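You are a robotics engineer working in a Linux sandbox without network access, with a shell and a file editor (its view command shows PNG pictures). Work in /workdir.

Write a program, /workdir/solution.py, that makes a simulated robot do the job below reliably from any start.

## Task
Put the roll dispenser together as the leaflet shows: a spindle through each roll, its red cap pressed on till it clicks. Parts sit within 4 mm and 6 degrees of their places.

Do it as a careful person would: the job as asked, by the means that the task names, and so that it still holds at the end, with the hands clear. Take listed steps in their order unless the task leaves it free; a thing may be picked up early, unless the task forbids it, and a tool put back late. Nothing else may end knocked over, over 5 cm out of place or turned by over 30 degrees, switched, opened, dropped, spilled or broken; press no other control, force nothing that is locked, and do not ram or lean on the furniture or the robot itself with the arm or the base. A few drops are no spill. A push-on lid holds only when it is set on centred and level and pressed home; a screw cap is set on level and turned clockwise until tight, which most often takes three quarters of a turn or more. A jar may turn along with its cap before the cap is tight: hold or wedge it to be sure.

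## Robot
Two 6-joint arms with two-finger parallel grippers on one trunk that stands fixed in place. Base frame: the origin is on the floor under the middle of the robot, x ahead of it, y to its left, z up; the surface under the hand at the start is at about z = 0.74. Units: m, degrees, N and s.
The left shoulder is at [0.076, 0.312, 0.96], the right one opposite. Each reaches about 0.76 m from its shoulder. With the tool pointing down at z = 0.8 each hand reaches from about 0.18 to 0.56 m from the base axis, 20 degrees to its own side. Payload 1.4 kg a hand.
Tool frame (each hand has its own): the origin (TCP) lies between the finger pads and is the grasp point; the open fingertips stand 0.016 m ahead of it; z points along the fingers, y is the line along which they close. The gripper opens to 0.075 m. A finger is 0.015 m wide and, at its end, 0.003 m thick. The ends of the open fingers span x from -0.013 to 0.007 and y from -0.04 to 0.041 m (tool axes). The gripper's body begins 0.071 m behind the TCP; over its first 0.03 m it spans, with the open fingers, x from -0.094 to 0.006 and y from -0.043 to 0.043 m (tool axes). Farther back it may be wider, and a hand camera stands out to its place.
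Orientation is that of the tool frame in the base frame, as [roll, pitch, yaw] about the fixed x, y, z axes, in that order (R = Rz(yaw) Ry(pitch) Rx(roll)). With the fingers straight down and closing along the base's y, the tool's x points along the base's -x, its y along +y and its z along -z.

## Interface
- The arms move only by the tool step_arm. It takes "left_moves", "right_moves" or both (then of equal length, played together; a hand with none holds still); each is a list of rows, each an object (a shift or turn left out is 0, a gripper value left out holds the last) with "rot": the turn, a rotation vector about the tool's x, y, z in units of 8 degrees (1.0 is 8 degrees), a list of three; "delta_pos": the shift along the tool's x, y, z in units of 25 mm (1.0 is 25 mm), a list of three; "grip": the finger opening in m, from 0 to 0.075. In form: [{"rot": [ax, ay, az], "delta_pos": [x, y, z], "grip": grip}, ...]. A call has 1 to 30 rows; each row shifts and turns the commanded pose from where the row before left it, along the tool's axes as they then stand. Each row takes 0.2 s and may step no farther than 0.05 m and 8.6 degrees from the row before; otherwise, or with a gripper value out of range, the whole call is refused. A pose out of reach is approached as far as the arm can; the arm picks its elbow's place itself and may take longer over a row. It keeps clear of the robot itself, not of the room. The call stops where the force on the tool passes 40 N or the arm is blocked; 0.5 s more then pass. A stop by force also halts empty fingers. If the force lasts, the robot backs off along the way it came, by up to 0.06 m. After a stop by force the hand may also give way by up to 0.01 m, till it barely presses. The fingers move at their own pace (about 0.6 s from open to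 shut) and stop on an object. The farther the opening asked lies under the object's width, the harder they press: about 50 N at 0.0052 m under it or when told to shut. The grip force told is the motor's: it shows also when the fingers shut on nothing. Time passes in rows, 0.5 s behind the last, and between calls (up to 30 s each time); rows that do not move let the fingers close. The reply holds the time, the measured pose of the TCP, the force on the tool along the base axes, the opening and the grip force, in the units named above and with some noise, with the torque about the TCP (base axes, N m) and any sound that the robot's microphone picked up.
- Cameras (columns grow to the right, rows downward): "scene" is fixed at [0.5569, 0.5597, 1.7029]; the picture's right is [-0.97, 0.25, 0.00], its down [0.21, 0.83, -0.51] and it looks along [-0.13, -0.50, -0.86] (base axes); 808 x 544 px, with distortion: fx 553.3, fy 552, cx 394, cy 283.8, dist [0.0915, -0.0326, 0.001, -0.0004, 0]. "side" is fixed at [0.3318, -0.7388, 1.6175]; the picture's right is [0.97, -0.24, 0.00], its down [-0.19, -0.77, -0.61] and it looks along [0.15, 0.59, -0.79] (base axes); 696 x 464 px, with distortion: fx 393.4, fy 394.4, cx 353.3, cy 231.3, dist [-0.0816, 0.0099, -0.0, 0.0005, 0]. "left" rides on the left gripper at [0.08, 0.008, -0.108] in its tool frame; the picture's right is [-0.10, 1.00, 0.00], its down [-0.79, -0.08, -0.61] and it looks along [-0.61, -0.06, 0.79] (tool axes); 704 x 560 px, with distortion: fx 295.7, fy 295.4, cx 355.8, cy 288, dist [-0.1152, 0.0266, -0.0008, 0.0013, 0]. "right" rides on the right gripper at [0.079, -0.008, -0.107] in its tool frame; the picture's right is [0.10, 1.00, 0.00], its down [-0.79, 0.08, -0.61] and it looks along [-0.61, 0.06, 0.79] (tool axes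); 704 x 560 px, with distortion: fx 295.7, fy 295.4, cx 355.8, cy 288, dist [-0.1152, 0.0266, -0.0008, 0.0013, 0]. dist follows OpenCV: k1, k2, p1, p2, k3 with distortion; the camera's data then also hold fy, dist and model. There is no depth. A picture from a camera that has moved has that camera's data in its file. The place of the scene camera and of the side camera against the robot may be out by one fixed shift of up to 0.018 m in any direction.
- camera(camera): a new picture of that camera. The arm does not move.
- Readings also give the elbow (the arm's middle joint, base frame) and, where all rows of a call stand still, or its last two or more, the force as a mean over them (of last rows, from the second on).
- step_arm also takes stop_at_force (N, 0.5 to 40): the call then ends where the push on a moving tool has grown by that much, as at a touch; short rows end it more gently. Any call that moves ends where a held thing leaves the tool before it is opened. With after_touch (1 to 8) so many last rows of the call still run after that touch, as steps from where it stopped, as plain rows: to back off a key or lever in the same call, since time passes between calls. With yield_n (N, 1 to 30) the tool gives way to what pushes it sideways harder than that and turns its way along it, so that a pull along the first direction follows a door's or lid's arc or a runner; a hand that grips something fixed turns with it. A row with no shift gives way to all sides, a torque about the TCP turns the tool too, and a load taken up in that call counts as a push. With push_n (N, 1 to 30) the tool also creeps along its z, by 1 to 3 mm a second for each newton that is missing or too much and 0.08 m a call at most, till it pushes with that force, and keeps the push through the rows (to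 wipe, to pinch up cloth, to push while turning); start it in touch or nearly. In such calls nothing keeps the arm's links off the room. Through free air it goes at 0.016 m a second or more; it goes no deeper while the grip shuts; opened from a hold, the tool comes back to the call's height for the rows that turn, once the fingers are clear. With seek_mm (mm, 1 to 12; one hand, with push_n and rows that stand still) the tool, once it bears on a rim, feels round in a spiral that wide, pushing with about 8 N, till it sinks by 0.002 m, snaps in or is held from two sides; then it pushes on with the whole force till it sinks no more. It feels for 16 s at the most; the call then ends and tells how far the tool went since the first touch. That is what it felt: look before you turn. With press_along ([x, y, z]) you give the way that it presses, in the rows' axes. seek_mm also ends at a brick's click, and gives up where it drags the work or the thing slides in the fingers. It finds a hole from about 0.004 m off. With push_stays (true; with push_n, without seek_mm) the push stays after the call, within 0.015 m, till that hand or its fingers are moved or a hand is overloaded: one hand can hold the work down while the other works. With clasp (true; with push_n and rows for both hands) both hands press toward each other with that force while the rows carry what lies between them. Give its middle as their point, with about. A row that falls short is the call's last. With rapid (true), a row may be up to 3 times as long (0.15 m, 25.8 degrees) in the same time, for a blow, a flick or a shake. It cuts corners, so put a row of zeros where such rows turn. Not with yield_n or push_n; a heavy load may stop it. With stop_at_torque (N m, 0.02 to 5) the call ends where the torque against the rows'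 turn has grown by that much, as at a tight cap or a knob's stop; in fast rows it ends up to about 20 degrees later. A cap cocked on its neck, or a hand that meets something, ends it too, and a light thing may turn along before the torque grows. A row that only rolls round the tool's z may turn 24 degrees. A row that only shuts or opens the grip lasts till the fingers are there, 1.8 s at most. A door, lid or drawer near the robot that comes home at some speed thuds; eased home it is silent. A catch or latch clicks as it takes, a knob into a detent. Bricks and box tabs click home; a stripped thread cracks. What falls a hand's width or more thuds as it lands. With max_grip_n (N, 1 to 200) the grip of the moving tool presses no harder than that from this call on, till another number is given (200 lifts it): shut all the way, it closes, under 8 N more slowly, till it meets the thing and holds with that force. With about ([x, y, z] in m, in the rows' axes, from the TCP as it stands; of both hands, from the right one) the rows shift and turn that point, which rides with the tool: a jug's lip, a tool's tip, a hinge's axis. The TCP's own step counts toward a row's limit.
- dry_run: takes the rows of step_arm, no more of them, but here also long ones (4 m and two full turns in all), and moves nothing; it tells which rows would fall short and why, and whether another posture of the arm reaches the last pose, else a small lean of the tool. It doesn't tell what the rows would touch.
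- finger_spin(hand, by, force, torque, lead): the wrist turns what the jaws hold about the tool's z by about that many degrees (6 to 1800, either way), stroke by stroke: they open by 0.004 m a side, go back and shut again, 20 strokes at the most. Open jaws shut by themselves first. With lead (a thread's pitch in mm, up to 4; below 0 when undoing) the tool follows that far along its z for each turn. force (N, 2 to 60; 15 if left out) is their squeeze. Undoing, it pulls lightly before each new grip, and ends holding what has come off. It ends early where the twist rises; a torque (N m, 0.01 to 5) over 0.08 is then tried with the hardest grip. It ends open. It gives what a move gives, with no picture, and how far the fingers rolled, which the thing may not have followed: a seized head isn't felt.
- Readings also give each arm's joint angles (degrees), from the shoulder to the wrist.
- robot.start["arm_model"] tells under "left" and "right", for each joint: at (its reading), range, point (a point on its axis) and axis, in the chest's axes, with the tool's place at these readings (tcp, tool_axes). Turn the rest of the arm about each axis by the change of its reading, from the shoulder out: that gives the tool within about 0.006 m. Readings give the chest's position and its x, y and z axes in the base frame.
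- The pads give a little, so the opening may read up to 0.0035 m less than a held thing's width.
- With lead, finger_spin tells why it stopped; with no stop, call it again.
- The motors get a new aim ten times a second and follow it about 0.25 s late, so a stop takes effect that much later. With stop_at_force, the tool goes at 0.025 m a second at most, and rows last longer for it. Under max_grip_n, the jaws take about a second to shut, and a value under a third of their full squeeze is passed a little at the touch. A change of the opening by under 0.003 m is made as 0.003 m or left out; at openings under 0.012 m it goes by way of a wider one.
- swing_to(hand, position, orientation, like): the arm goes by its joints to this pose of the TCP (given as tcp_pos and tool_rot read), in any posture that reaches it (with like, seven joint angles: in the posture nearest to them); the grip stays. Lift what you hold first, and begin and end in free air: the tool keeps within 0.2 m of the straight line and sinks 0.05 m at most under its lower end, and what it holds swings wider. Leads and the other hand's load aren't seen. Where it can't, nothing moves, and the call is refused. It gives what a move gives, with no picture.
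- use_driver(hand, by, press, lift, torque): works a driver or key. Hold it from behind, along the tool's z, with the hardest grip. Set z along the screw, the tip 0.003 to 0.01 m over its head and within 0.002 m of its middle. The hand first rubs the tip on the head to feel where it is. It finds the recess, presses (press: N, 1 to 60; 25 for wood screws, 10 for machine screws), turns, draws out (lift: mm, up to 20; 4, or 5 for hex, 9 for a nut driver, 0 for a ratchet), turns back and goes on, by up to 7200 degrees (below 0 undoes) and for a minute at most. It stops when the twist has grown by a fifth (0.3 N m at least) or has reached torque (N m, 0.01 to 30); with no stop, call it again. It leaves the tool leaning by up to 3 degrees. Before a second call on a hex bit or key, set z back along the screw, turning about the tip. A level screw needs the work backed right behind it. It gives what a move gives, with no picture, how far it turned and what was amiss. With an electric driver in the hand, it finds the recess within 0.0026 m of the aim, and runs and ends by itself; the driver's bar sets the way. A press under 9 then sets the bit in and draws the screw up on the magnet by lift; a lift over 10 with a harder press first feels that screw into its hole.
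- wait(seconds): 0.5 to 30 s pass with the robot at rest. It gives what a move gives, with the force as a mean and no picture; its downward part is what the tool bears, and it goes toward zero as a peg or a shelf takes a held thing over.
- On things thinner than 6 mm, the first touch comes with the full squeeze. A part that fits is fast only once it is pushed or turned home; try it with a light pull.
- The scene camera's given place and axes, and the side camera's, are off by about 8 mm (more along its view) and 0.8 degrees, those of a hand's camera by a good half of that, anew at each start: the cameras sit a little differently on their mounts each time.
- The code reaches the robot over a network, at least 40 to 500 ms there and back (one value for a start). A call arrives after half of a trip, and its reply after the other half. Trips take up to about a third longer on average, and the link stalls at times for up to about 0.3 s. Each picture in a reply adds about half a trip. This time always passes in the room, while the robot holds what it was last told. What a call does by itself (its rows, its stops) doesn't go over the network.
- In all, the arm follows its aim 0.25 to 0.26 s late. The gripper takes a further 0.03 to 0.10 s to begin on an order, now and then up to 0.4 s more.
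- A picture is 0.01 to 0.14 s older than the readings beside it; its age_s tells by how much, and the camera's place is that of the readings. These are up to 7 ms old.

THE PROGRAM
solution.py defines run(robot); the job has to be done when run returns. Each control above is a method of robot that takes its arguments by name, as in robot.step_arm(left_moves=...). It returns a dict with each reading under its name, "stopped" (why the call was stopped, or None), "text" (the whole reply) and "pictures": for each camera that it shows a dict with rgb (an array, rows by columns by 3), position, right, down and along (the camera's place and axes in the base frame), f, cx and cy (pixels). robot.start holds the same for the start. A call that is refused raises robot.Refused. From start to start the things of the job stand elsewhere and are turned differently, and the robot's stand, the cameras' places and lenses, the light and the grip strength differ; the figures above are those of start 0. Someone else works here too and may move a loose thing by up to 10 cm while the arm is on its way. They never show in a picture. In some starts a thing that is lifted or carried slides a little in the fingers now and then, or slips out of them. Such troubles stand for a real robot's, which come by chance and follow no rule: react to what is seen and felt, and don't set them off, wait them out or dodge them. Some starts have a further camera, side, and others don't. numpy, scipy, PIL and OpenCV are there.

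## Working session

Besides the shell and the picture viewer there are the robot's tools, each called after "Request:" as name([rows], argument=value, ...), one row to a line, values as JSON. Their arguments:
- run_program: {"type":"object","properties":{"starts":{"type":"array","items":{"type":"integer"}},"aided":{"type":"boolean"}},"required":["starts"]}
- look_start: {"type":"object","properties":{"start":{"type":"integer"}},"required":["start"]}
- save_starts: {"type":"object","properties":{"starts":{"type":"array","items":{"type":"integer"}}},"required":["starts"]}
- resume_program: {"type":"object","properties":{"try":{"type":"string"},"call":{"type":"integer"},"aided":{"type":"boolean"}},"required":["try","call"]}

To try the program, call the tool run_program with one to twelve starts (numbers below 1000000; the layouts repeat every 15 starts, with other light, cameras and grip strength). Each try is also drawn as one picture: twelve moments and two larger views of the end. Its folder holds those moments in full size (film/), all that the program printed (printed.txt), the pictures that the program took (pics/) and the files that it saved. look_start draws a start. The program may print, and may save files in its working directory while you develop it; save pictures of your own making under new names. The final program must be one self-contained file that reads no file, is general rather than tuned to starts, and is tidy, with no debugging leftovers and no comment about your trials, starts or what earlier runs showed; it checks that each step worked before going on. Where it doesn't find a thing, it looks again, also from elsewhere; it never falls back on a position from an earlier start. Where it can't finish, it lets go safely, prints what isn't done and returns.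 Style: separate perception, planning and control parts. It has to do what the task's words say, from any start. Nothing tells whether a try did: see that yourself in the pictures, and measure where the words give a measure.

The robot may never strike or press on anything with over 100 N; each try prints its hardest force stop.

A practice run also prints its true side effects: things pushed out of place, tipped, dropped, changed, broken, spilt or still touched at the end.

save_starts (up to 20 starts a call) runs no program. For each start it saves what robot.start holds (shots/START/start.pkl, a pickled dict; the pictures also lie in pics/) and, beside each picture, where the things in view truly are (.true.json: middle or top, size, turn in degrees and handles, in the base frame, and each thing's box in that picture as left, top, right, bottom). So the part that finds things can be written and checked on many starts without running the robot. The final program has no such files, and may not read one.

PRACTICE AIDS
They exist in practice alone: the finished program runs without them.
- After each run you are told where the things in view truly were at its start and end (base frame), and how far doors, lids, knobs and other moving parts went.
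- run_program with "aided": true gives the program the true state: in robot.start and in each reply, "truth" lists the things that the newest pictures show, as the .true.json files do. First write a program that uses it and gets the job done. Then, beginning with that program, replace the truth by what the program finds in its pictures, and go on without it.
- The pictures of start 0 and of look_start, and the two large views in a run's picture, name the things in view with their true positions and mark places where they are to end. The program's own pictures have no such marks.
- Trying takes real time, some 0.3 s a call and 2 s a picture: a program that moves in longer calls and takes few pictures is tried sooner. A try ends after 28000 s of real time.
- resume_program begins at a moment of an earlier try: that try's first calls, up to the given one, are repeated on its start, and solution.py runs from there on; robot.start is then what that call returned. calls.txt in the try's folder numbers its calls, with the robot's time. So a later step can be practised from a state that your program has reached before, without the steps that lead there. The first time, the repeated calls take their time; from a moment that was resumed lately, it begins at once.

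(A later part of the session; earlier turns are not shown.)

```bash
cd /workdir; sed -n 186,501p src/k_job.py
```

```text
    # ---- the frame ----
    def frame_is_placed(self):
        if self.site is None or not self.belief.knows('frame'):
            return False
        twist = twist_between(self.site, self.belief.pose('frame'))
        return bool(self.belief.children('frame')) or norm(twist[:2]) < 0.03 and abs(twist[5]) < 8 * DEG

    def place_frame(self):
        """Brings the frame nearer to its site, or shifts a thing that is in its way."""
        belief = self.belief
        if self.site is None:
            self.site = belief.pose('frame') if belief.children('frame') else choose_site(belief)
            return
        slide = plan_slide(belief, self.site)
        if slide.in_the_way:
            self.shift(slide.in_the_way[0], slide.way)
            return
        hand = self.take('frame', *FITTING['frame'], lambda: [slide_station(plan_slide(belief, self.site))])
        slide = plan_slide(belief, self.site)
        grasp = hand and belief.relative(hand, 'frame')[0]
        choice = hand and not slide.in_the_way and keep_grasp(belief, hand, grasp, [slide_station(slide)])
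        if not choice:
            self.site = None
            raise Trouble('the frame cannot be slid to its site')
        self.slide_frame(hand, slide_station(slide).places[choice.picks[0], ::-1])

    def slide_frame(self, hand, way):
        """The hand bears most of the weight, while the far edge stays on the table."""
        belief, arms = self.belief, self.arms
        belief.grasped('frame', hand)
        local = belief.local['frame']
        tools = way @ inverse(local)
        arms.exert({hand: Push(EZ * FRAME_SHARE, local[:3, 3] * (0, 0.55, 0))})
        arms.line(hand, *shifted(tools, EZ * 0.003), speed=0.06)
        arms.settle(hand, shifted(tools[-1], EZ * 0.003), 4 * MM, TOOL_POINTS)
        arms.exert({hand: NO_PUSH})
        arms.line(hand, flat_pose(0, 0, tools[-1, 2, 3] - belief.pose(hand)[2, 3], 0) @ belief.pose(hand), ease=True)
        belief.laid_down('frame')
        self.let_go(hand, HOLDS['frame'].opening)
        self.confirm(hand, 'frame')

    # ---- the rolls ----
    def seat_roll(self, cradle):
        belief, arms, name = self.belief, self.arms, ROLLS[cradle]

        def station():
            return seat_station(belief, name, on_axis(cradle, up=0.002))
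        hand = self.fetch(name, lambda: [station()])
        seat, above = self.route_on_frame(hand, station())
        self.line_up(hand, above, hand, ((-0.1, 0, 0), (0.1, 0, 0)))
        for height, speed in ((0.022, 0.06), (0.008, 0.05), (-0.002, 0.04)):
            arms.line(hand, self.tool_at(hand, shifted(seat, EZ * height)), speed=speed)
            if self.load_miss(hand, shifted(seat, EZ * height), ((-0.1, 0, 0), (0.1, 0, 0))) > 9 * MM:
                arms.line(hand, self.tool_at(hand, above))
                raise Trouble(f'the {name} does not go down into its cradle')
        self.leave(hand, name, cradle)

    def leave(self, hand, name, cradle):
        """Lets go of a roll or a spindle that lies in its cradle."""
        x = self.in_frame(name)[0, 3]
        self.fix_to_frame(name, on_axis(cradle, x if name in ROLLS else max(x, SPINDLE_STOP)))
        self.let_go(hand, ROLL_RELEASE if name in ROLLS else END_RELEASE)
        self.confirm(hand, name)

    def adjust(self, name, cradle):
        """Moves a roll or a spindle along its cradle."""
        belief = self.belief
        self.adjusted[name] += 1
        if name in SPINDLES and belief.local[name][0, 3] > TIP_INSIDE:
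            self.refit_spindle(name, cradle)
        elif hand := self.take(name, *FITTING[name], lambda: []):
            way = belief.pose('frame')[:3, 0] * ((0.0 if name in ROLLS else SPINDLE_STOP) - belief.local[name][0, 3])
            belief.grasped(name, hand)
            tool = shifted(belief.pose(hand), way + EZ * 0.5 * MM)
            self.arms.line(hand, tool, speed=0.02)
            self.arms.settle(hand, tool, 1 * MM if name in ROLLS else 2 * MM)
            self.leave(hand, name, cradle)
        if name in self.off_place(cradle, JUST_PLACED):
            raise Trouble(f'the {name} is not at its place yet')

    # ---- the spindles ----
    def choose_part(self, names, station):
        """The part and the cradle that go together most easily; where none do, it makes room."""
        belief = self.belief
        for _ in range(4):
            parts = self.unfitted(names)
            pairs = list(itertools.product(parts, self.open_cradles(names)))
            choices = [choose_grasp(belief, *FITTING[name], [pick_station(belief, name), station(belief, name, cradle)])
                       for name, cradle in pairs]
            if any(choices):
                return min(zip(choices, pairs), key=lambda entry: entry[0].cost if entry[0] else np.inf)[1]
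            frame = belief.pose('frame')
            movable = loose_things(belief) + belief.children('rest')
            blocking = [name for name in movable if in_lanes(belief, frame, name)]
            targets = [station(belief, parts[0], cradle) for cradle in self.open_cradles(names)]
            targets = [target for target in targets if choose_grasp(belief, *FITTING[parts[0]], [target])]
            if targets:
                self.shift(parts[0], [frame], targets[:1])
            elif blocking:
                self.shift(blocking[0], [frame])
        raise Trouble(f'the {names[0].split()[0]}s cannot be brought to the frame')

    def fit_spindle(self):
        belief = self.belief
        name, cradle = self.choose_part(SPINDLES, lane_station)
        self.fetch(name, lambda: [lane_station(belief, name, cradle)])
        self.thread(name, cradle)

    def refit_spindle(self, name, cradle):
        if self.take(name, *FITTING[name], lambda: [lane_station(self.belief, name, cradle)]):
            self.belief.grasped(name, 'right')
            self.draw_out(self.lane(name, cradle))
            self.thread(name, cradle)

    def lane(self, name, cradle):
        return Lane(*self.route_on_frame('right', lane_station(self.belief, name, cradle))[:len(Lane._fields)])

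    def thread(self, name, cradle):
        """Puts the spindle in the right hand through the walls' slots and its roll."""
        belief = self.belief
        for aside in (0, 15, -15, 0):
            lane, through = self.lane(name, cradle), False
            self.aim_spindle(lane, aside)
            try:
                through = self.enter(lane) and self.push_home(lane)
            finally:
                if not through and belief.load('right'):
                    self.draw_out(lane)
            if through:
                belief.loosen(ROLLS[cradle], spread((3, 0, 0), 0))
                belief.loosen('frame', lying(2, 0.7))
                return self.leave('right', name, cradle)
        raise Trouble('the spindle does not go through its roll')

    def aim_spindle(self, lane, aside):
        """The left hand's camera finds the tip from the caps' side, then across its last view, till two views agree."""
        belief, name = self.belief, self.belief.load('right')

        def rays(azimuths, tilts):
            return downward(heading(belief.pose('frame')) + np.array(azimuths) * DEG, tilts)
        if not (self.watch_tip(lane, rays((aside - 10, aside, aside + 10), (48, 55, 62)))
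                or self.watch_tip(lane, rays(range(-40, 41, 20), (40, 50, 60, 68)))):
            raise Trouble('the left hand finds no place to watch from')
        self.line_up('right', lane.raised, 'left', SPINDLE_ENDS, sag=4)
        for _ in range(3):
            tip = apply(belief.local[name], SPINDLE_ENDS[0])
            last = unit(apply(belief.pose('right'), tip) - belief.pose('camera left')[:3, 3])
            others = rays(range(-90, 91, 15), (12, 24, 36, 48))
            if self.watch_tip(lane, others[others @ last < np.cos(27 * DEG)]):
                self.line_up('right', lane.raised, 'left', SPINDLE_ENDS)
            if norm(apply(belief.local[name], SPINDLE_ENDS[0]) - tip) < 6 * MM:
                break

    def watch_tip(self, lane, rays):
        """Returns whether the left hand found a view along one of the rays, clear of the right hand's way."""
        belief = self.belief
        points = [*apply(lane.raised, SPINDLE_ENDS), *lattice((0, WALL), CRADLES, [AXIS_HEIGHT])]
        places = lane.home, lane.before_far_slot, lane.deep, lane.midway, lane.raised
        targets, tools = apply(belief.pose('frame'), points), [self.tool_at('right', place) for place in places]
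        postures = belief.joints_for('right', [*tools, backed(tools[0], HOVER), belief.pose('right')])[0]
        view = plan_view(belief, ['left'], targets, rays, (0.22, 0.26, 0.3), postures)
        if view:
            self.go(*view, OPEN, beside_other=True)
        return view is not None

    def slide(self, place, speed=0.025):
        """Moves the spindle; returns whether it got there. Where its tip bumps, the hand lags and nods."""
        try:
            self.arms.line('right', self.tool_at('right', place), speed=speed)
        except Crowded:
            self.park('left')
            self.arms.line('right', self.tool_at('right', place), speed=speed)
        tip, knob = apply(self.in_frame(self.belief.load('right')), SPINDLE_ENDS) - apply(place, SPINDLE_ENDS)
        return knob[0] < 4.5 * MM and abs(tip[1]) < 8 * MM and tip[2] > -8 * MM

    def enter(self, lane):
        """Returns whether the tip went through the near wall and along the roll's core."""
        self.slide(lane.start, 0.05)
        self.settle_load('right', lane.start, 1.5 * MM, SPINDLE_ENDS)
        return (all(map(self.slide, (lane.in_slot, lane.sunk, lane.at_core, lane.entered)))
                and all(self.slide(place, 0.06) for place in (lane.midway, lane.deep, lane.before_far_slot)))

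    def push_home(self, lane):
        """Returns whether the tip found the far slot; where it bumps, it backs off and aims a little aside."""
        for aside, up in ((0, 0), (0, 4), (3.5, 2), (-3.5, 2), (0, 8), (0, -4)):
            before, *steps = (with_tip_moved(place, np.array([0, aside, up]) * MM) for place in lane[3:0:-1])
            self.settle_load('right', before, 2 * MM, SPINDLE_ENDS)
            if all(map(self.slide, steps)):
                self.slide(shifted(lane.home, EX * (SPINDLE_STOP - SPINDLE_HOME - 0.002)))
                return True
            self.arms.line('right', self.tool_at('right', lane.before_far_slot), speed=0.04, ease=True)
            self.look('left')
        return False

    def draw_out(self, lane):
        x = self.in_frame(self.belief.load('right'))[0, 3]
        places = [place for place in lane[:-2] if place[0, 3] > x] + [lane.start, lane.raised]
        self.arms.line('right', *(self.tool_at('right', place) for place in places), speed=0.06, ease=True)

    # ---- the caps ----
    def fit_cap(self):
        belief = self.belief
        for name in self.unfitted(CAPS):
            self.tell_mouth(name)
        name, cradle = self.choose_part(CAPS, cap_station)
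        spindle = belief.seated(SPINDLES, cradle)
        self.fetch(name, lambda: [cap_station(belief, name, cradle)])
        if self.in_frame(name)[0, 3] > CAP_START:
            self.go('left', self.tool_at('left', self.route_on_frame('left', cap_station(belief, name, cradle))[-1]))
        self.hold_knob(spindle)
        clicked = self.press_cap(name, cradle, spindle)
        self.let_go('right', END_RELEASE)
        belief.loosen('frame', lying(6, 2))
        if not clicked:
            belief.mouth_votes[name] = 0.0
            raise Trouble('the cap does not click on')
        self.confirm('left', name)

    def hold_knob(self, spindle):
        """The right hand holds the spindle against the push."""
        belief = self.belief
        ready = self.approach(spindle, lambda _: any_grasp(belief, *FITTING[spindle], [pick_station(belief, spindle)]))
        if ready is None:
            raise Trouble('the right hand cannot reach the knob')
        if self.in_frame(spindle)[0, 3] > TIP_TOO_SHORT:
            raise Trouble(f'the {spindle} does not stand out far enough for its cap')
        self.close_in(*ready, spindle)
        belief.loosen(spindle, spread((1, 0.7, 0.7), 0.3))

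    def press_cap(self, name, cradle, spindle):
        """Returns whether the cap clicked on; the left hand has then let go of it."""
        belief, arms = self.belief, self.arms
        home, start, above = self.route_on_frame('left', cap_station(belief, name, cradle))
        self.go('left', self.tool_at('left', above), beside_other=True)
        for aside, up in ((0, 0), (0, 0), (0, 3), (0, -3), (3, 0), (-3, 0)):
            arms.line('left', self.tool_at('left', start), speed=0.05, ease=True)
            seen = self.look('left', ['frame'])
            if name not in seen or not seen & {'frame', *belief.children('frame')}:
                break
            x = self.in_frame(spindle)[0, 3]
            tip = on_axis(cradle, x - SPINDLE_HALF)[:3, 3] + np.array([0, aside, up]) * MM
            near, on = (pose(tip + EX * way, home[:3, :3]) for way in (-CAP_HALF - 0.006, -0.001))
            arms.line('left', self.tool_at('left', near), speed=0.03)
            self.settle_load('left', near, 0.8 * MM)
            if self.push_on(name, on):
                self.fix_to_frame(name, on_axis(cradle, x + CAP_HOME - SPINDLE_HOME))
                self.let_go('left', END_RELEASE)
                return True
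            arms.line('left', self.tool_at('left', start), speed=0.05, ease=True)
            arms.drop_stale_lead('left')
            arms.line('left', self.tool_at('left', start), self.tool_at('left', above), speed=0.05)
        arms.line('left', self.tool_at('left', above), speed=0.05)
        return False

    def push_on(self, name, place):
        """Slides the cap onto the tip and presses ever harder; returns whether it clicked.

        The robot keeps up only so much of a push, so the last resort is a short sharp one.
        """
        belief, arms = self.belief, self.arms
        clicks, knob, axis = arms.clicks, belief.pose('right')[:3, 3], belief.pose('frame')[:3, 0]

        def shortfall():
            return place[0, 3] - self.in_frame(name)[0, 3] + (belief.pose('right')[:3, 3] - knob) @ axis

        def pushes(force):
            return {'left': Push((axis - EZ * PRESS_DIP) * force, belief.local[name][:3, 3]),
                    'right': Push((-axis - EZ * PRESS_DIP) * force, np.zeros(3))}

        def press(*forces):
            if shortfall() < 6.5 * MM:
                for force in forces:
                    if arms.clicks > clicks or arms.exert(pushes(force), sharply=force in HARD_PRESSES):
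                        break
                arms.relax()
            return arms.clicks > clicks

        def most(forces, is_possible):
            return max((force for force in forces if is_possible(pushes(force))), default=forces[0])
        arms.line('left', self.tool_at('left', place), speed=0.02)
        self.feel_for('left', [1, 2], lambda: shortfall() < 4.5 * MM)
        return press(*PRESSES) or press(most(PRESSES, arms.can_keep), most(HARD_PRESSES, arms.have_room))

    # ---- the guide bar ----
    def fit_bar(self):
        belief, arms = self.belief, self.arms
        hand = self.fetch('bar', lambda: [seat_station(belief, 'bar', BAR_SEAT)])
        if belief.opening[hand] > BAR_ON_ITS_SIDE:
            raise Trouble('the guide bar was taken by the wrong faces')
        seat, above = self.route_on_frame(hand, seat_station(belief, 'bar', BAR_SEAT))
        self.line_up(hand, above, hand, BAR_HOLES)

        def height():
            return apply(self.in_frame('bar'), BAR_HOLES)[:, 2].max() - seat[2, 3]
        dip = np.clip(arms.give(hand, EZ * 14), 8.5 * MM, 13 * MM)

        def is_on():
            return height() < PEG_LENGTH - 0.58 * dip
        for x, y in BAR_AIMS:
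            near, over, on = (shifted(seat, (x, y, PEG_LENGTH + z)) for z in (8 * MM, 3 * MM, -dip))
            arms.line(hand, self.tool_at(hand, near), speed=0.05, ease=True)
            self.look(hand)
            arms.line(hand, self.tool_at(hand, over), speed=0.03)
            self.settle_load(hand, over, 0.8 * MM, BAR_HOLES)
            arms.line(hand, self.tool_at(hand, on), speed=0.025)
            self.feel_for(hand, [0, 1], is_on)
            if is_on():
                arms.line(hand, shifted(belief.pose(hand), EZ * -(height() + 0.002)), speed=0.025)
                self.look(hand)
                if height() < 7 * MM:
                    self.fix_to_frame('bar', BAR_SEAT)
                    self.let_go(hand, BAR_RELEASE)
                    self.confirm(hand, 'bar')
                    return
        arms.line(hand, self.tool_at(hand, above), ease=True)
        raise Trouble('the guide bar does not go onto its pegs')
```

```bash
cd /workdir; cat src/i_arms.py
```

```text
# ======================================================================================
# Control
# ======================================================================================
class Trouble(Exception):
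    """A step didn't work; the message says what was seen or felt."""


class Crowded(Trouble):
    """The robot kept a hand short of its aim, as it does to keep the arms apart."""


Push = namedtuple('Push', 'force point')
NO_PUSH = Push(np.zeros(3), np.zeros(3))
TOOL_POINTS = ((0, 0, 0), (0.05, 0, 0), (0, 0.05, 0))


def lead_for(push, q):
    """The angles by which the motors have to lead the joints for the tool to exert a push."""
    T, points, axes = chain(q)
    return np.cross(axes, apply(T, push.point) - points) @ push.force / JOINT_STIFFNESS


def within_limits(q):
    return np.clip(q, JOINT_LOW + (0, 0, ELBOW_KINK, 0, 0, 0), JOINT_HIGH)


class Arms:
    """Moves the tools to where they truly are to be, and keeps the belief's readings fresh.

    The joints are springs: to bear a load, each motor's aim has to lead its joint by some angle.
    A stretched arm follows its readings less well, so it moves slowly.
    """
    ROW_TIME, ROW_TURN, ROW_SHIFT, STRETCHED = 0.2, 8 * DEG, 0.025, ELBOW_KINK + 30 * DEG

    def __init__(self, robot, belief):
        self.robot, self.belief = robot, belief
        self.push, self.clicks = dict.fromkeys(HANDS, NO_PUSH), 0
        self.take(robot.start)
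        self.aim = dict(belief.read_joints)

    def take(self, reply):
        self.reply = reply
        heard = str(reply.get('heard'))
        self.clicks += ('snap' in heard or 'click' in heard) - ('pop' in heard)
        for hand in HANDS:
            self.belief.set_reading(hand, self.reading(hand))
            self.belief.opening[hand] = reply[f'{hand}_width']

    def reading(self, hand):
        R = Rotation.from_euler('xyz', self.reply[f'{hand}_tool_rot'], degrees=True).as_matrix()
        return pose(self.reply[f'{hand}_tcp_pos'], R)

    def thrust(self, hand):
        """The force that pushes the tool back along its fingers."""
        return -self.reading(hand)[:3, 2] @ self.reply[f'{hand}_wrist_force']

    def give(self, hand, force):
        """How far the aim has to lie beyond what the tool touches for it to press with this force."""
        lead = lead_for(Push(force, np.zeros(3)), self.belief.read_joints[hand])
        return lead ** 2 @ JOINT_STIFFNESS / norm(force)

    def spare_lead(self, hand):
        """The lead beyond what the hand's push takes, which friction and unknown loads take up."""
        q = self.belief.read_joints[hand]
        return self.aim[hand] - q - lead_for(self.push[hand], q)

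    def aims(self, hand, joints, speed, ease=False):
        """The motors' aims, row by row, that go through these true joint angles; with ease they shed the spare lead."""
        way = np.vstack([self.belief.joints(hand), *joints]) - self.belief.local[f'joints {hand}']
        way = np.vstack([way[0], *(joint_line(a, b, 2 * DEG) for a, b in zip(way, way[1:]))])
        spare = np.outer(np.linspace(1, 1 - ease, len(way)), self.spare_lead(hand))
        way += [lead_for(self.push[hand], q) for q in way] + spare
        way[1:] = within_limits(way[1:])
        poses = [chain(q)[0] for q in way]
        twists = np.array([twist_between(a, b) for a, b in zip(poses, poses[1:])])
        turns = np.maximum(norm(twists[:, 3:], axis=1), 0.9 * np.abs(np.diff(way, axis=0)).max(1))
        paces = np.minimum(speed / 0.15, np.where(way[1:, 2] < self.STRETCHED, 0.33, 1))
        shares = np.maximum(norm(twists[:, :3], axis=1) / (speed * self.ROW_TIME), turns / (self.ROW_TURN * paces))
        clock = np.r_[0, np.cumsum(shares + 1e-9)]
        ticks = np.linspace(0, clock[-1], int(clock[-1]) + 2)[1:]
        return list(np.transpose([np.interp(ticks, clock, q) for q in way.T]))

    def rows(self, hand, aims):
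        poses = [chain(q)[0] for q in [self.aim[hand], *aims]]
        steps = [inverse(a) @ b for a, b in zip(poses, poses[1:])]
        return [{'rot': list(turn_vector(step[:3, :3]) / self.ROW_TURN),
                 'delta_pos': list(step[:3, 3] / self.ROW_SHIFT)} for step in steps]

    def play(self, aims, grips=None, **options):
        """Moves the hands through rows of aims of one length; returns the trouble that cut this short, if any."""
        for first in range(0, len(next(iter(aims.values()))), 30):
            moves = {f'{hand}_moves': self.rows(hand, own[first:first + 30]) for hand, own in aims.items()}
            for hand, opening in (grips or {}).items():
                moves[f'{hand}_moves'][0]['grip'] = opening
            try:
                self.take(self.robot.step_arm(**moves, **options))
            except self.robot.Refused as refusal:
                raise Trouble(f'a move was refused: {refusal}') from None
            stopped = self.reply['stopped']
            short = [hand for hand in aims if f'{hand} hand out of reach' in self.reply['text']]
            if stopped:
                self.push.update(dict.fromkeys(aims, NO_PUSH))
                self.rest(1)
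            for hand, own in aims.items():
                q = self.belief.read_joints[hand]
                self.aim[hand] = q + lead_for(self.push[hand], q) if stopped or hand in short else own[:first + 30][-1]
            self.check_loads()
            if stopped or short:
                return Trouble(f'a move was {stopped}') if stopped else Crowded(f'the {short[0]} hand was kept short')
        return None

    def rest(self, seconds):
        self.take(self.robot.wait(seconds=seconds))

    def check_loads(self):
        for hand in HANDS:
            load = self.belief.load(hand)
            if load and self.belief.opening[hand] < 0.6 * HOLDS[load].width:
                self.belief.let_fall(load)
                raise Trouble(f'the {load} is no longer in the {hand} hand')

    def joints_for(self, hand, tools):
        joints, room = self.belief.joints_for(hand, tools)
        if np.min(room) < min(self.belief.joints_for(hand, self.belief.pose(hand))[1], 0) - 1.5 * DEG:
            raise Trouble(f'the {hand} hand cannot reach there')
        return joints

    def way_to(self, hand, tool, opening=None):
        return plan_way(self.belief, hand, self.joints_for(hand, tool), max(self.belief.opening[hand], opening or 0))

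    def travel(self, hand, way, opening=None, speed=0.19):
        """Goes through the air along a planned way."""
        empty = not self.belief.load(hand)
        trouble = self.play({hand: self.aims(hand, way, speed, empty)}, None if opening is None else {hand: opening})
        if trouble and self.miss(hand, self.belief.tool_at(hand, way[-1])) > 0.025:
            raise trouble
        if empty:
            self.drop_stale_lead(hand)

    def drop_stale_lead(self, hand):
        """A stop shifts the aim by an unknown amount; a light hand in free air shows where it has got to."""
        if np.abs(self.spare_lead(hand)).max() > 1.2 * DEG:
            self.aim[hand] = self.belief.read_joints[hand]

    def line(self, hand, *tools, speed=0.08, ease=False):
        """Goes along straight lines through the poses."""
        corners = [self.belief.pose(hand), *tools]
        poses = [T for a, b in zip(corners, corners[1:]) for T in line_of_poses(a, b, 0.01)]
        trouble = self.play({hand: self.aims(hand, self.joints_for(hand, poses), speed, ease)})
        if trouble and not (isinstance(trouble, Crowded) and self.miss(hand, tools[-1]) < 3 * MM):
            raise trouble

    def miss(self, hand, tool, points=TOOL_POINTS):
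        """How far the worst of these points of the tool's frame is from where the pose would have it."""
        return norm(apply(self.belief.pose(hand), points) - apply(tool, points), axis=1).max()

    def settle(self, hand, tool, tolerance=1.5 * MM, points=TOOL_POINTS[:1]):
        """Works off what the soft joints fall short by."""
        for _ in range(3):
            if self.miss(hand, tool, points) > tolerance:
                self.line(hand, tool)

    def aim_for(self, hand, push):
        q = self.belief.read_joints[hand]
        return within_limits(q + self.spare_lead(hand) + lead_for(push, q))

    def can_keep(self, pushes):
        """Whether the aims stay so near to the tools that the robot doesn't take the arms for blocked."""
        return all(norm((chain(self.aim_for(hand, push))[0] - chain(self.belief.read_joints[hand])[0])[:3, 3]) < 0.092
                   for hand, push in pushes.items())

    def have_room(self, pushes):
        """Whether the joints' ranges allow for the leads that the pushes take."""
        aims = np.array([q + lead_for(pushes[hand], q) for hand, q in self.belief.read_joints.items()])
        return np.abs(aims - within_limits(aims)).max() < 3 * DEG

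    def exert(self, pushes, sharply=False):
        """Changes the hands' pushes (forces in the base frame, at points of the tools) without moving them."""
        goals = {hand: self.aim_for(hand, push) for hand, push in pushes.items()}
        count = int(max(norm(goals[hand] - self.aim[hand]) for hand in goals) / ((23 if sharply else 2.5) * DEG)) + 1
        self.push.update(pushes)
        aims = {hand: list(np.linspace(self.aim[hand], goals[hand], count + 1)[1:]) for hand in goals}
        trouble = self.play(aims, rapid=sharply)
        return self.check_pushes() or trouble

    def check_pushes(self):
        """The robot may give up strong pushes without a word; the forces show what is left of them."""
        ways = {hand: unit(push.force) for hand, push in self.push.items() if push.force.any()}
        felt = {hand: -way @ self.reply[f'{hand}_wrist_force'] for hand, way in ways.items()}
        asked = sum(norm(push.force) for push in self.push.values())
        if asked < 20 or sum(felt.values()) > 0.6 * asked:
            return None
        for hand, way in ways.items():
            q, self.push[hand] = self.belief.read_joints[hand], Push(way * felt[hand], self.push[hand].point)
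            self.aim[hand] = q + lead_for(self.push[hand], q)
        return Trouble('the robot gave the push up')

    def relax(self):
        """Ends the pushes, after a small first step that shows whether they have been kept up."""
        for share in (0.88, 0.0):
            self.exert({hand: Push(share * push.force, push.point) for hand, push in self.push.items()})

    def grip(self, hand, opening, force=200):
        self.play({hand: [self.aim[hand]]}, {hand: opening}, max_grip_n=force)
        return self.belief.opening[hand]
```

```bash
cd /workdir; cat src/j_hands.py
```

```text
# ======================================================================================
# Control: looking, taking and laying down
# ======================================================================================
PARKING = {hand: pose((0.27, 0.42 * SIDE[hand], 0.97), TOOL_DOWN) for hand in HANDS}
SURVEY = [(hand, pose((x, y * SIDE[hand], z), tool_turn(*np.multiply(angles, (SIDE[hand], 1, SIDE[hand])) * DEG)))
          for hand in ('right', 'left')
          for x, y, z, *angles in ((0.36, 0.36, 0.95, 0, 10, 0), (0.40, 0.12, 0.93, -25, 20, 50))]
COMB_POINTS = np.array([(x, y) for y in (-0.52, -0.3, -0.1, 0.1, 0.3, 0.52) for x in (0.34, 0.52)])


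class Handler:
    """The skills that all steps of the job share."""

    def __init__(self, robot):
        self.robot, self.belief = robot, Belief()
        self.eyes, self.arms = Eyes(self.belief), Arms(robot, self.belief)
        self.fixed_cameras = [name for name in FIXED_CAMERAS if name in robot.start['pictures']]
        self.comb_tilts = itertools.cycle((20, 40, 10, 30, 48))

    # ---- moving ----
    def go(self, hand, tool, opening=None, beside_other=False):
        """Brings a hand to a pose; the other one makes way unless they are to work together."""
        belief, arms, other = self.belief, self.arms, OTHER[hand]
        if arms.miss(hand, tool) < 0.015 and (opening is None or abs(opening - belief.opening[hand]) < 3 * MM):
            return arms.settle(hand, tool, points=TOOL_POINTS)
        if not beside_other and norm(belief.pose(other)[:2, 3] - tool[:2, 3]) < 0.33:
            self.park(other)
        way = arms.way_to(hand, tool, opening)
        if way is None and not beside_other:
            self.park(other)
            way = arms.way_to(hand, tool, opening)
        if way is None:
            raise Trouble(f'the {hand} hand has no clear way')
        try:
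            return arms.travel(hand, way, opening)
        except Crowded:
            if beside_other or arms.miss(other, PARKING[other]) < 0.03:
                raise
            self.park(other)
            return self.go(hand, tool, opening, beside_other=True)

    def park(self, hand):
        """Takes an empty hand out of the way; where the other arm hems it in, that one goes first."""
        try:
            if self.retire(hand):
                return
        except Crowded:
            self.part_hands()
        self.retire(OTHER[hand])
        if not self.retire(hand):
            self.arms.travel(hand, [self.arms.joints_for(hand, PARKING[hand])], speed=0.08)

    def retire(self, hand):
        """Returns whether the hand had no need to go to its parking place, or a clear way there."""
        if self.arms.miss(hand, PARKING[hand]) < 0.03 or self.belief.load(hand):
            return True
        way = self.arms.way_to(hand, PARKING[hand])
        if way:
            self.arms.travel(hand, way)
        return bool(way)

    def part_hands(self):
        for hand in self.free_hands():
            for tool in plan_parting(self.belief, hand)[:3]:
                with contextlib.suppress(Crowded):
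                    self.arms.line(hand, tool)
                    break

    def back_off(self, hand, distance=HOVER):
        """Draws the fingers back as far as the joints allow, or else upward."""
        tool = self.belief.pose(hand)
        ways = [[backed(tool, along), shifted(backed(tool, along), EZ * up)]
                for along, up in ((distance, 0), (0.03, distance - 0.03), (0.0, distance), (0.03, 0))]
        rooms = [min(self.belief.joints_for(hand, way)[1].min(), 0) for way in ways]
        self.arms.line(hand, *ways[np.argmax(rooms)], ease=True)

    # ---- looking ----
    def look(self, camera, wanted=()):
        """Returns the things seen. A hand may still be coming to rest, so its picture is retaken if it doesn't fit."""
        seen = self.glance(camera, wanted, camera in HANDS)
        if seen is None:
            self.arms.rest(2)
            seen = self.glance(camera, wanted, False)
        return seen

    def glance(self, camera, wanted, choosy):
        picture = self.robot.camera(camera=camera)['pictures'][camera]
        return self.eyes.see(camera, picture, self.arms.reading(camera) if camera in HANDS else None, wanted, choosy)

    def look_from_afar(self):
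        for hand in HANDS:
            self.park(hand)
        return set().union(*map(self.look, self.fixed_cameras))

    def free_hands(self):
        return [hand for hand in HANDS if not self.belief.load(hand)]

    def look_at(self, targets, rays, wanted=(), distances=(0.2, 0.26, 0.32)):
        """Looks at some points with a free hand's camera, along one of the rays."""
        view = plan_view(self.belief, self.free_hands(), np.array(targets), rays, distances)
        if view is None:
            return set()
        self.go(*view, OPEN)
        return self.look(view[0], wanted)

    def look_over(self, point, wanted=(), tilts=(15, 35), distances=(0.26, 0.32)):
        """Looks down on the table round a point."""
        targets = np.r_[point[:2], TABLE] + np.vstack([np.zeros(3), lattice((-0.1, 0.1), (-0.1, 0.1), [0])])
        return self.look_at(targets, downward(np.arange(8) * np.pi / 4, tilts), wanted, distances)

    def survey(self, wanted=None):
        """Looks over the table with each free hand, which also shows how its joints' readings are off."""
        for hand, tool in SURVEY:
            if hand in self.free_hands() and not (wanted and self.belief.knows(wanted)):
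                if self.belief.joints_for(hand, tool)[1] > 0 and Space(self.belief, hand).hand_gaps(tool, OPEN) > 0.02:
                    self.go(hand, tool, OPEN)
                    self.look(hand)

    def comb(self, name):
        """Looks over one part of the table after another till it sees the thing, each time at another slant."""
        belief = self.belief
        for point in COMB_POINTS[inside_table(belief, COMB_POINTS) > 0]:
            if not belief.knows(name):
                self.look_over(point, [name], [next(self.comb_tilts)])

    def find(self, name):
        """Looks for a thing that isn't where it was believed to be, from one place after another."""
        belief = self.belief
        if (self.look_for_fallen if name in belief.fallen else self.look_for_moved)(name):
            return
        belief.forget(name)
        self.look_from_afar()
        self.survey(name)
        self.comb(name)
        if not belief.knows(name):
            belief.let_fall(name)
            raise Trouble(f'the {name} is nowhere to be seen')

    def look_for_moved(self, name):
        """Returns whether it saw the thing; a part on the frame counts as there till its place shows empty."""
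        belief = self.belief
        if any(name in self.look(camera, [name]) for camera in self.fixed_cameras):
            return True
        place = belief.pose(name)[:3, 3] if belief.knows(name) else belief.lost_at.get(name)
        return place is not None and name in self.look_over(place, [name]) or belief.parent.get(name) == 'frame'

    def look_for_fallen(self, name):
        """The same for a part that may lie anyhow: the far cameras only tell where to take a near look."""
        belief = self.belief
        belief.forget(name)
        self.look_from_afar()
        belief.forget(name)
        seen_at, fell_at = belief.lost_at[name], belief.fallen[name]
        for place, tilts in ((seen_at, (0, 15)), (fell_at, (25,)), (seen_at, (35, 50))):
            belief.lost_at[name] = place
            if name in self.look_over(place, [name], tilts, (0.33, 0.38)):
                return True
        return False

    def confirm(self, hand, name):
        """Returns whether a near look shows a thing, and else finds it; a loose cap or bar may then be upset."""
        if name in self.look(hand, [name]):
            return True
        if name in TIPPING and self.belief.parent.get(name) is None:
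            self.belief.let_fall(name)
        self.find(name)
        return False

    def need(self, *names):
        for name in names:
            if not self.belief.knows(name):
                self.find(name)

    def tell_mouth(self, name):
        """Looks at a loose cap's ends till it is plain which one is open."""
        belief = self.belief
        for tilts in ((50, 60), (35, 45), (55, 65)):
            if name not in lying_about(belief, CAPS) or belief.mouth_votes[name] >= 0.6:
                return
            cap = belief.pose(name)
            azimuths = heading(cap) + np.array([-20, 0, 20, 160, 180, 200]) * DEG
            self.look_at([cap[:3, 3]], downward(azimuths, tilts), [name])
        belief.mouth_votes[name] = max(belief.mouth_votes[name], 0.6 * belief.knows(name))

    # ---- taking ----
    def approach(self, name, plan):
        """Hovers over a thing till the plan, given the last one, agrees with what the hand's camera shows."""
        belief, choice, looked, doubted = self.belief, None, None, False
        for _ in range(7):
            self.tell_mouth(name)
            self.need(name, 'frame')
            choice = plan(choice)
            if choice is None:
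                return None
            tool = pick_station(belief, name).places[choice.picks[0], 0] @ choice.grasp
            if looked == choice.hand and self.arms.miss(choice.hand, backed(tool, HOVER)) < 0.012:
                return choice.hand, tool
            self.go(choice.hand, backed(tool, HOVER), pick_station(belief, name).opening)
            looked = choice.hand
            if doubted:
                self.look(choice.hand, [name])
            else:
                doubted = not self.confirm(choice.hand, name)
        raise Trouble(f'the {name} does not stay where it is seen')

    def take(self, name, hands, grasps, targets, choose=choose_grasp):
        """Grips a thing in a way that suits the stations that it goes to; returns the hand, or None if none does."""
        belief = self.belief

        def plan(last):
            stations = [pick_station(belief, name), *targets()]
            kept = last and keep_grasp(belief, last.hand, last.grasp, stations)
            return kept or choose(belief, hands, grasps, stations)
        ready = self.approach(name, plan)
        if ready is None:
            return None
        hand, tool = ready
        self.close_in(hand, tool, name)
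        return hand

    def close_in(self, hand, tool, name):
        """Goes down onto a thing and shuts the fingers on it; where a finger lands on it, it looks and aims anew."""
        belief, arms, hold = self.belief, self.arms, HOLDS[name]
        place, opening, down = belief.pose(name)[:3, 3], belief.opening[hand], self.descend(hand, tool)
        if not down and name in self.look(hand, [name]) and norm(belief.pose(name)[:3, 3] - place) < 0.012:
            down = self.descend(hand, shifted(tool, belief.pose(name)[:3, 3] - place))
        if down and -4 * MM < arms.grip(hand, 0.0, hold.force) - hold.width < 3 * MM:
            return
        self.let_go(hand, opening)
        raise Trouble(f'the {hand} hand did not get hold of the {name}')

    def descend(self, hand, tool):
        """Returns whether the open fingers got down to the pose freely; if not, it draws them back a little."""
        arms, near = self.arms, backed(tool, 0.03)
        arms.line(hand, near, speed=0.07)
        arms.settle(hand, near, 3 * MM)
        arms.line(hand, tool, speed=0.06)
        if arms.miss(hand, tool) < 7 * MM:
            arms.settle(hand, tool)
            if arms.thrust(hand) < 15:
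                return True
        arms.line(hand, near, ease=True)
        return False

    def lift(self, hand, name, height=0.06):
        self.belief.grasped(name, hand)
        tool = self.belief.pose(hand)
        if self.belief.joints_for(hand, shifted(tool, EZ * height))[1] > 0:
            self.arms.line(hand, shifted(tool, EZ * 0.02), shifted(tool, EZ * height), speed=0.07)
        else:
            self.arms.line(hand, shifted(backed(tool, 0.01), EZ * 0.01), backed(tool, height), speed=0.07)

    def fetch(self, name, targets):
        """Takes a thing up for fitting; one that lies awkwardly is first laid down elsewhere."""
        for _ in range(3):
            hand = self.take(name, *FITTING[name], targets)
            if hand:
                self.lift(hand, name)
                return hand
            self.shift(name, [self.belief.pose('frame')], targets())
        raise Trouble(f'no grasp fits the {name}')

    def shift(self, name, sites, targets=()):
        """Lays a thing down properly at a free spot that is clear of the frame's work at the sites."""
        belief = self.belief
        if is_upset(belief, name):
            if self.carry(name, TIPPING[name].grasps, lambda: tipping_station(belief, name), TIPPING[name].press):
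                return
        if not self.carry(name, SHIFTING[name], lambda: spot_station(belief, name, sites, targets)):
            self.hook(name)

    def carry(self, name, grasps, station, press=0.002):
        """Takes a thing to one of the station's spots; returns whether a grasp allowed for that."""
        spots = station()
        hand = self.take(name, HANDS, grasps, lambda: [spots], any_grasp)
        if hand:
            self.lift(hand, name)
            self.lay_down(hand, station(), press)
        return bool(hand)

    def hook(self, name):
        """Draws a thing that no grasp reaches nearer with the shut fingers."""
        for step in range(3):
            plan = plan_hook(self.belief, name)
            if plan is None:
                raise Trouble(f'the {name} is out of reach')
            hand, first, last = plan
            if step and self.arms.miss(hand, backed(first, HOVER)) < 0.012:
                break
            self.go(hand, backed(first, HOVER), OPEN)
            self.look(hand, [name])
        self.go(hand, backed(first, HOVER), OPEN)
        self.arms.grip(hand, 0.0)
        self.arms.line(hand, backed(first, 0.03), first, speed=0.05)
        self.arms.settle(hand, first)
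        self.arms.line(hand, last, speed=0.04)
        self.arms.line(hand, shifted(last, (first - last)[:3, 3] * 0.1))
        self.back_off(hand)
        self.belief.forget(name)
        self.find(name)

    # ---- laying down ----
    def route(self, hand, station):
        """The station's row of poses that suits the way in which the hand holds its load."""
        name = self.belief.load(hand)
        choice = keep_grasp(self.belief, hand, upright_grasp(self.belief.local[name]), [station])
        if choice is None:
            raise Trouble(f'the {name} cannot be brought there as it is held')
        return station.places[choice.picks[0]]

    def tool_for(self, hand, place):
        """The tool's pose that brings its load to a place."""
        return place @ upright_grasp(self.belief.local[self.belief.load(hand)])

    def lay_down(self, hand, spots, press=0.002):
        belief, name = self.belief, self.belief.load(hand)
        spot, above = self.route(hand, spots)
        self.go(hand, self.tool_for(hand, above))
        self.look(hand)
        self.arms.line(hand, self.tool_for(hand, shifted(spot, EZ * 0.012)))
        self.arms.line(hand, self.tool_for(hand, shifted(spot, EZ * -press)), speed=0.04)
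        belief.laid_down(name)
        self.let_go(hand, spots.opening)
        self.confirm(hand, name)

    def let_go(self, hand, opening):
        self.arms.grip(hand, opening)
        self.back_off(hand)
```

```bash
cd /workdir; grep -n "def bar_shape" -A32 src/c_shape.py; cat t109.py; sed -n 1,221p src/e_view.py
```

```text
218:def bar_shape():
219-    shape = Shape(4.0).hull(lattice((-110, 110), (-10, 10), (-11, 11)), GREY)
220-    for x, side in itertools.product((-0.09, 0.09), (1, -1)):
221-        hole = pose((x, 0, 0), turn(EY * side * np.pi / 2))
222-        shape.turned([(11, 6, GREY), (11, 5, GREY), (6, 5, GREY)], hole).corners.pop()
223-    return shape.patch(range(-105, 106, 30), (-5, 5), [0], GREY).done()
224-
225-
226-@functools.lru_cache(maxsize=None)
227-def rest_shape(loaded=False):
228-    """Origin under the board's middle; the spindles lie along x, in three pairs of V blocks."""
229-    shape = Shape(4.0).hull(lattice((-100, 100), (-80, 80), (0, 5)), BROWN)
230-    for x, y, side in itertools.product((-80, 80), (-60, 0, 60), (1, -1)):
231-        section = [(2, 5), (2, 15), (12, 24), (16, 22), (16, 5)]
232-        shape.bulk([(x + dx, y + side * dy, z) for dx in (-6, 6) for dy, z in section])
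233-    shape.patch(range(-90, 91, 45), (-75, -30, 30, 75), [5], BROWN)
234-    if loaded:
235-        for slot in REST_SLOTS:
236-            with_spindle(shape, slot)
237-        shape.patch((128, 138), (-60, 0, 60), [21], DARK).patch(range(-110, 111, 55), (-60, 0, 60), [21], GREY)
238-    return shape.done()
239-
240-
241-def leaflet_shape():
242-    """Origin under the middle of the sheet's lower edge, y to the back."""
243-    shape = Shape(8.0).prism((-210, 210), [(0, 0), (1, 0), (151, 265), (150, 265)], PALE)
244-    shape.bulk([(x, y, z) for x in (-205, 205) for y, z in [(10, 0), (193, 0), (128, 212)]])
245-    shape.patch(range(-200, 201, 50), [4], [7], PALE).patch((-203, 203), [45], [80], PALE)
246-    return shape.patch(range(-200, 201, 50), [-12], [0], BLUE).patch((-222, 222), [0], [0], BLUE).done()
247-
248-
249-@functools.lru_cache(maxsize=None)
250-def mount_shape():
from dev import *
import warnings; warnings.simplefilter('ignore')
looks=pickle.load(open('v/barlooks.pkl','rb')); part=int(sys.argv[1])
def err(B,TR):
    t={x['name']:x for x in TR if 'centre' in x}
    if 'guide bar' not in t or 'dispenser frame' not in t: return None
    F=flat_pose(*t['dispenser frame']['centre'][:2],t['dispenser frame']['centre'][2]-.029,t['dispenser frame']['yaw']*DEG)
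    F[:3,:3]=B.pose('frame')[:3,:3]
    return (B.relative('bar','frame')[0][:3,3]-apply(inverse(F),t['guide bar']['centre']))/MM
for d,k,cam,p,TR in looks[part::2]:
    row=[]
    for wide in eval(sys.argv[2]):
        B,E=load_state(f'{d}/pre{k}.pkl')
        if B.load(cam)!='bar': break
        if wide: B.loosen('bar',grip_play(B.local['bar'],*wide))
        E.search=lambda *a: False
        seen=E.see(cam,p,None,['frame']); row.append((err(B,TR),'bar' in seen))
    if row and row[0][0] is not None: print(d[5:],k,cam[0],*['%5.1f %5.1f %5.1f %d |'%(*e,s) for e,s in row],flush=True)
# ======================================================================================
# Perception: fitting a shape to a picture
# ======================================================================================
# A fitted pose with its weights and what is left of its error; how many edge points were sought, the parts of them
# that matched and that have the right colour, the evidence in all, the part of the shape in view, and the match at
# the edges that run across its length.
Sighting = namedtuple('Sighting', 'pose weights rest count matched coloured evidence share ends')


class View:
    """One picture: its lens, maps of how well each pixel suits each colour, and where the robot hides it."""

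    def __init__(self, picture, table_tone=None):
        self.focus = np.array([picture['f'], picture.get('fy', picture['f'])])
        self.centre = np.array([picture['cx'], picture['cy']])
        self.distortion = np.r_[picture.get('dist', []), np.zeros(5)][:5]
        rgb = cv2.GaussianBlur(picture['rgb'].astype(np.float32), (0, 0), 0.7)
        self.size = np.array(rgb.shape[1::-1])
        self.red = rgb[..., 0]
        self.contrast = rgb - 0.6 * rgb.mean(2, keepdims=True)
        red, green, blue = np.log(cv2.GaussianBlur(rgb, (0, 0), 0.7) + 4).transpose(2, 0, 1)
        tones = np.dstack([red - blue, red + blue - 2 * green, (red + green + blue) / 3])
        self.table_tone = self.find_table(tones, table_tone)
        warm, pink, light = (tones - self.table_tone.astype(np.float32)).transpose(2, 0, 1)
        plain = ramp(warm, 0.05, 0.16) * ramp(warm, 0.75, 0.5) * ramp(np.abs(pink), 0.45, 0.25)
        self.colours = np.array([
            plain * ramp(light, -0.3, 0.1),
            plain * ramp(light, -0.9, -0.5),
            plain,
            ramp(light, -0.35, -0.7) * ramp(np.abs(pink), 0.5, 0.3) * ramp(warm, 0.9, 0.6) * ramp(warm, 0, 0.1),
            ramp(pink, 0.25, 0.55) * ramp(warm, 0.4, 0.7),
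            ramp(pink, -0.5, -0.9) * ramp(warm + pink, 0.1, -0.3),
            ramp(warm, 0.5, 0.75) * ramp(pink, 0.35, 0.15) * ramp(warm + pink, 0.2, 0.45),
            ramp(warm, 0.16, 0.08) * ramp(np.abs(pink), 0.16, 0.08) * ramp(light, -0.8, -0.5)])
        self.open = np.pad(np.ones(self.size[::-1] - 8, np.uint8), 4)

    @staticmethod
    def find_table(tones, guess):
        """The table is the bluest large surface."""
        tones = tones[::4, ::4].reshape(-1, 3)
        tones = tones[tones[:, 2] > 3.7]
        tone = np.median(tones[tones[:, 0] <= np.percentile(tones[:, 0], 12)], 0) if guess is None else guess
        for _ in range(3):
            near = norm(tones[:, :2] - tone[:2], axis=1) < 0.07
            if near.mean() > 0.04:
                tone = np.median(tones[near], 0)
        return tone

    def project(self, points):
        """Pixels of points in the camera's frame; far outside the picture for what the lens can't see."""
        flat = points[..., :2] / np.maximum(points[..., 2:], 1e-3)
        x, y = flat[..., :1], flat[..., 1:]
        k1, k2, p1, p2, k3 = self.distortion
        r2 = np.minimum(x * x + y * y, 3.0)
        bent = flat * (1 + r2 * (k1 + r2 * (k2 + r2 * k3)) + 2 * (p1 * y + p2 * x)) + r2 * (p2, p1)
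        return bent * self.focus + self.centre

    def cover(self, points, margin=3):
        """Marks the convex hull of the points as hidden."""
        points = points[points[:, 2] > 0.02]
        if len(points) > 2:
            hull = cv2.convexHull(np.clip(self.project(points), -3000, 3000).astype(np.int32))
            cv2.fillConvexPoly(self.open, hull, 0)
            cv2.polylines(self.open, [hull], True, 0, 2 * margin + 1)

    def index(self, pixels):
        pixels = np.clip(pixels + 0.5, 0, self.size - 1).astype(np.int32)
        return pixels[..., 1], pixels[..., 0]

    def shows(self, pixels):
        return self.open[self.index(pixels)] > 0

    def suits(self, pixels, colour):
        return self.colours[(colour, *self.index(pixels))]

    def redness(self, pixels):
        return self.red[self.index(pixels)] + 1

    def sample(self, pixels):
        pixels = pixels.astype(np.float32)
        return cv2.remap(self.contrast, pixels, None, cv2.INTER_LINEAR, borderMode=cv2.BORDER_REPLICATE)


class Fitter:
    """Finds the pose, in the camera's frame, that lays a shape's edges on those of a picture."""

    def __init__(self, view, shape, others=()):
        self.view, self.shape, self.others = view, shape, others
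        self.random, self.whole = np.random.default_rng(0), 1

    def in_plain_view(self, points):
        plain = self.view.shows(self.view.project(points))
        for shape, other in self.others:
            back = inverse(other)
            plain &= ~shape.hides(apply(back, points), back[:3, 3], 2 * MM)
        return plain

    def shows_knobs(self, T, gleaming=False):
        """Whether the shape's second patch, on the spindles' knobs, is dark or, where they may gleam, a dim grey."""
        pixels = self.view.project(apply(T, self.shape.patches[1][0]))
        dark, steel, pale = (self.view.suits(pixels, colour) for colour in (DARK, STEEL, PALE))
        return (np.maximum(dark, gleaming * (steel - pale)) * self.view.shows(pixels)).mean() > 0.4

    def visible(self, T):
        """The edges that neither point at the camera nor lie behind other things."""
        eye = inverse(T)[:3, 3]
        edges = self.shape.outline(eye)
        keep = norm(np.cross(edges.tangent, unit(edges.point - eye)), axis=1) > 0.3
        self.whole = keep.sum()
        for shape, other in self.others:
            back = inverse(other)
            keep[keep] = ~shape.hides(apply(back @ T, edges.point[keep]), back[:3, 3], 0.0)
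        return subset(edges, keep & (apply(T, edges.point)[:, 2] > 0.03))

    def laid(self, edges, T):
        """Pixels, outward normals, the pixels' change with a twist, and pixels to a metre."""
        points = apply(T, edges.point)
        pixels = self.view.project(points)
        lens = (self.view.project(points[:, None] + 1e-5 * np.eye(3)) - pixels[:, None]).transpose(0, 2, 1) / 1e-5
        along = unit(np.einsum('nij,nj->ni', lens, edges.tangent @ T[:3, :3].T))
        normals = along[:, ::-1] * (-1, 1)
        facing = np.einsum('ni,nij,nj->n', normals, lens, edges.outward @ T[:3, :3].T)
        J = np.concatenate([lens, np.cross((points - T[:3, 3])[:, None], lens)], 2)
        return pixels, normals * np.where(facing < 0, -1, 1)[:, None], J, self.view.focus[0] / points[:, 2]

    def scatter(self, T, cov):
        """Tries many poses drawn from the prior, in ever narrower rounds, by the colours along the outline.

        Points that alone pin down some way of moving, as at the end of a long thing, weigh the more.
        """
        view, edges = self.view, self.visible(T)
        edges = subset(edges, (np.abs(view.project(apply(T, edges.point)) - view.centre) < view.size * 0.6).all(1))
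        rim = edges.outward.any(1)
        edges = subset(edges, np.argsort(self.random.random(len(rim)) * np.where(rim, 1, 3))[:180])
        if len(edges.point) < 8:
            return T
        rim = edges.outward.any(1)
        values, vectors = np.linalg.eigh(cov)
        root = vectors * np.sqrt(np.maximum(values, 0))
        centre, width = np.zeros(6), 1.3
        for _ in range(6):
            pixels, normals, J, scale = self.laid(edges, nudged(T, root @ centre))
            across = np.einsum('ni,nik->nk', normals, J @ root)
            blur = width * np.percentile(norm(across, axis=1), 80)
            if blur < 0.9:
                break
            weight = (across @ np.linalg.inv(across.T @ across + 30 * np.eye(6)) * across).sum(1)
            weight = 0.6 * weight / weight.sum() + 0.4 / len(weight)
            draws = self.random.normal(size=(1500 if blur > 6 else 500, 6)) * width
            tried = pixels + (draws @ (J @ root).reshape(-1, 6).T).reshape(len(draws), -1, 2)
            step = normals * np.clip(np.minimum(blur / 2, 4 * MM * scale), 2, 8)[:, None]
            gain = rim * (view.suits(tried - step, edges.colour) - view.suits(tried + step, edges.colour))
            if blur < 8:
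                jump = np.abs(view.sample(tried + 1.2 * normals) - view.sample(tried - 1.2 * normals)).sum(2)
                gain = gain + 0.6 * jump / (jump + 15)
            score = (gain * view.shows(tried)) @ weight - 0.002 * ((centre + draws) ** 2).sum(1)
            best = np.argsort(-score)[:8]
            best = best[norm((tried[best] - tried[best[0]]).mean(1), axis=1) < blur / 2]
            centre, width = centre + draws[best].mean(0), width * 0.42
        return nudged(T, root @ centre)

    def find_edges(self, edges, pixels, normals, reach):
        """How far along each normal the likeliest edge lies, and how clear it is."""
        offsets = np.arange(-reach - 1, reach + 1.01, 0.5)
        line = pixels[:, None] + normals[:, None] * offsets[:, None]
        aside = (normals[:, ::-1] * (1, -1))[:, None]
        profile = sum(self.view.sample(line + k * aside) for k in (-1, 0, 1)) / 3
        slope = norm(profile[:, 2:] - profile[:, :-2], axis=2)
        middle, line, offsets = slope[:, 1:-1], line[:, 2:-2], offsets[2:-2]
        colour, step = edges.colour[:, None], 2 * normals[:, None]
        sides = self.view.suits(line - step, colour) - self.view.suits(line + step, colour)
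        score = middle / (middle + 4) * (1 + 0.7 * sides * edges.outward.any(1)[:, None])
        peaks = (middle >= slope[:, 2:]) & (middle > slope[:, :-2]) & (middle > 1.8)
        score *= np.exp(-(offsets / reach) ** 2) * peaks
        rows, best = np.arange(len(pixels)), score.argmax(1)
        a, b, c = (slope[rows, best + k] for k in range(3))
        fraction = 0.25 * (a - c) / np.minimum(a - 2 * b + c, -1e-6)
        return offsets[best] + fraction, (score.max(1) > 0) * np.minimum(b / 6, 1)

    def fit(self, expected, cov, floor=spread(0.25, 0.1)):
        """The sighting nearest to the expected pose, or None where too little of the shape is in view.

        Shadows can mislead the search by colours, so a well-known pose is also tried as it stands.
        """
        cov = cov + spread(0.3, 0.15)
        sightings = [self.refine(self.scatter(expected, cov), expected, cov, floor)]
        if sightings[0] and sightings[0].matched < 0.75 and np.trace(cov[:3, :3]) < (5 * MM) ** 2:
            sightings.append(self.refine(expected, expected, cov, floor))
        return max(filter(None, sightings), key=lambda sighting: sighting.evidence, default=None)

    def refine(self, T, expected, cov, floor):
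        """Draws the shape from a pose onto the nearest edges."""
        stiffness = np.linalg.inv(cov)
        for turn_number, reach in enumerate((4, 3, 2, 2)):
            if turn_number % 2 == 0:
                edges = self.visible(T)
                edges = subset(edges, self.view.shows(self.view.project(apply(T, edges.point))))
                if len(edges.point) < 10:
                    return None
            pixels, normals, J, scale = self.laid(edges, T)
            J = np.einsum('ni,nik->nk', normals, J)
            offsets, clear = self.find_edges(edges, pixels, normals, reach)
            noise = 0.5 * np.sqrt(max(1.0, clear.sum() / 50))
            step, strayed = np.zeros(6), twist_between(expected, T)
            for _ in range(5):
                weight = clear / (1 + ((offsets - J @ step) / (0.35 * reach)) ** 2) ** 2 / noise ** 2
                step = np.linalg.solve(J.T * weight @ J + stiffness, J.T * weight @ offsets - stiffness @ strayed)
            T = nudged(T, step)
        misses, rim = offsets - J @ step, edges.outward.any(1)
        swell = rim * np.hypot(0.3, 0.25 * MM * scale)
        packed = np.linalg.qr(np.c_[J, swell, misses] * np.sqrt(weight)[:, None], mode='r')[:6]
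        A, bias, rest = packed[:, :6], packed[:, 6], packed[:, 7]
        whiten = np.linalg.inv(np.linalg.cholesky(np.eye(6) + np.outer(bias, bias) + A @ floor @ A.T))
        hits = (clear > 0) & (np.abs(misses) < 1.1)
        inside = self.view.suits(pixels - 2.5 * normals, edges.colour)[rim]
        ends = hits[rim & (np.abs(J[:, :3] @ T[:3, 0]) > 0.35 * scale)]
        return Sighting(T, whiten @ A, whiten @ rest, len(hits), hits.mean(), inside.mean() if rim.any() else 0.0,
                        (clear * hits).sum() - 0.6 * (~hits).sum(), len(hits) / self.whole,
                        ends.mean() if len(ends) >= 8 else 1.0)
```

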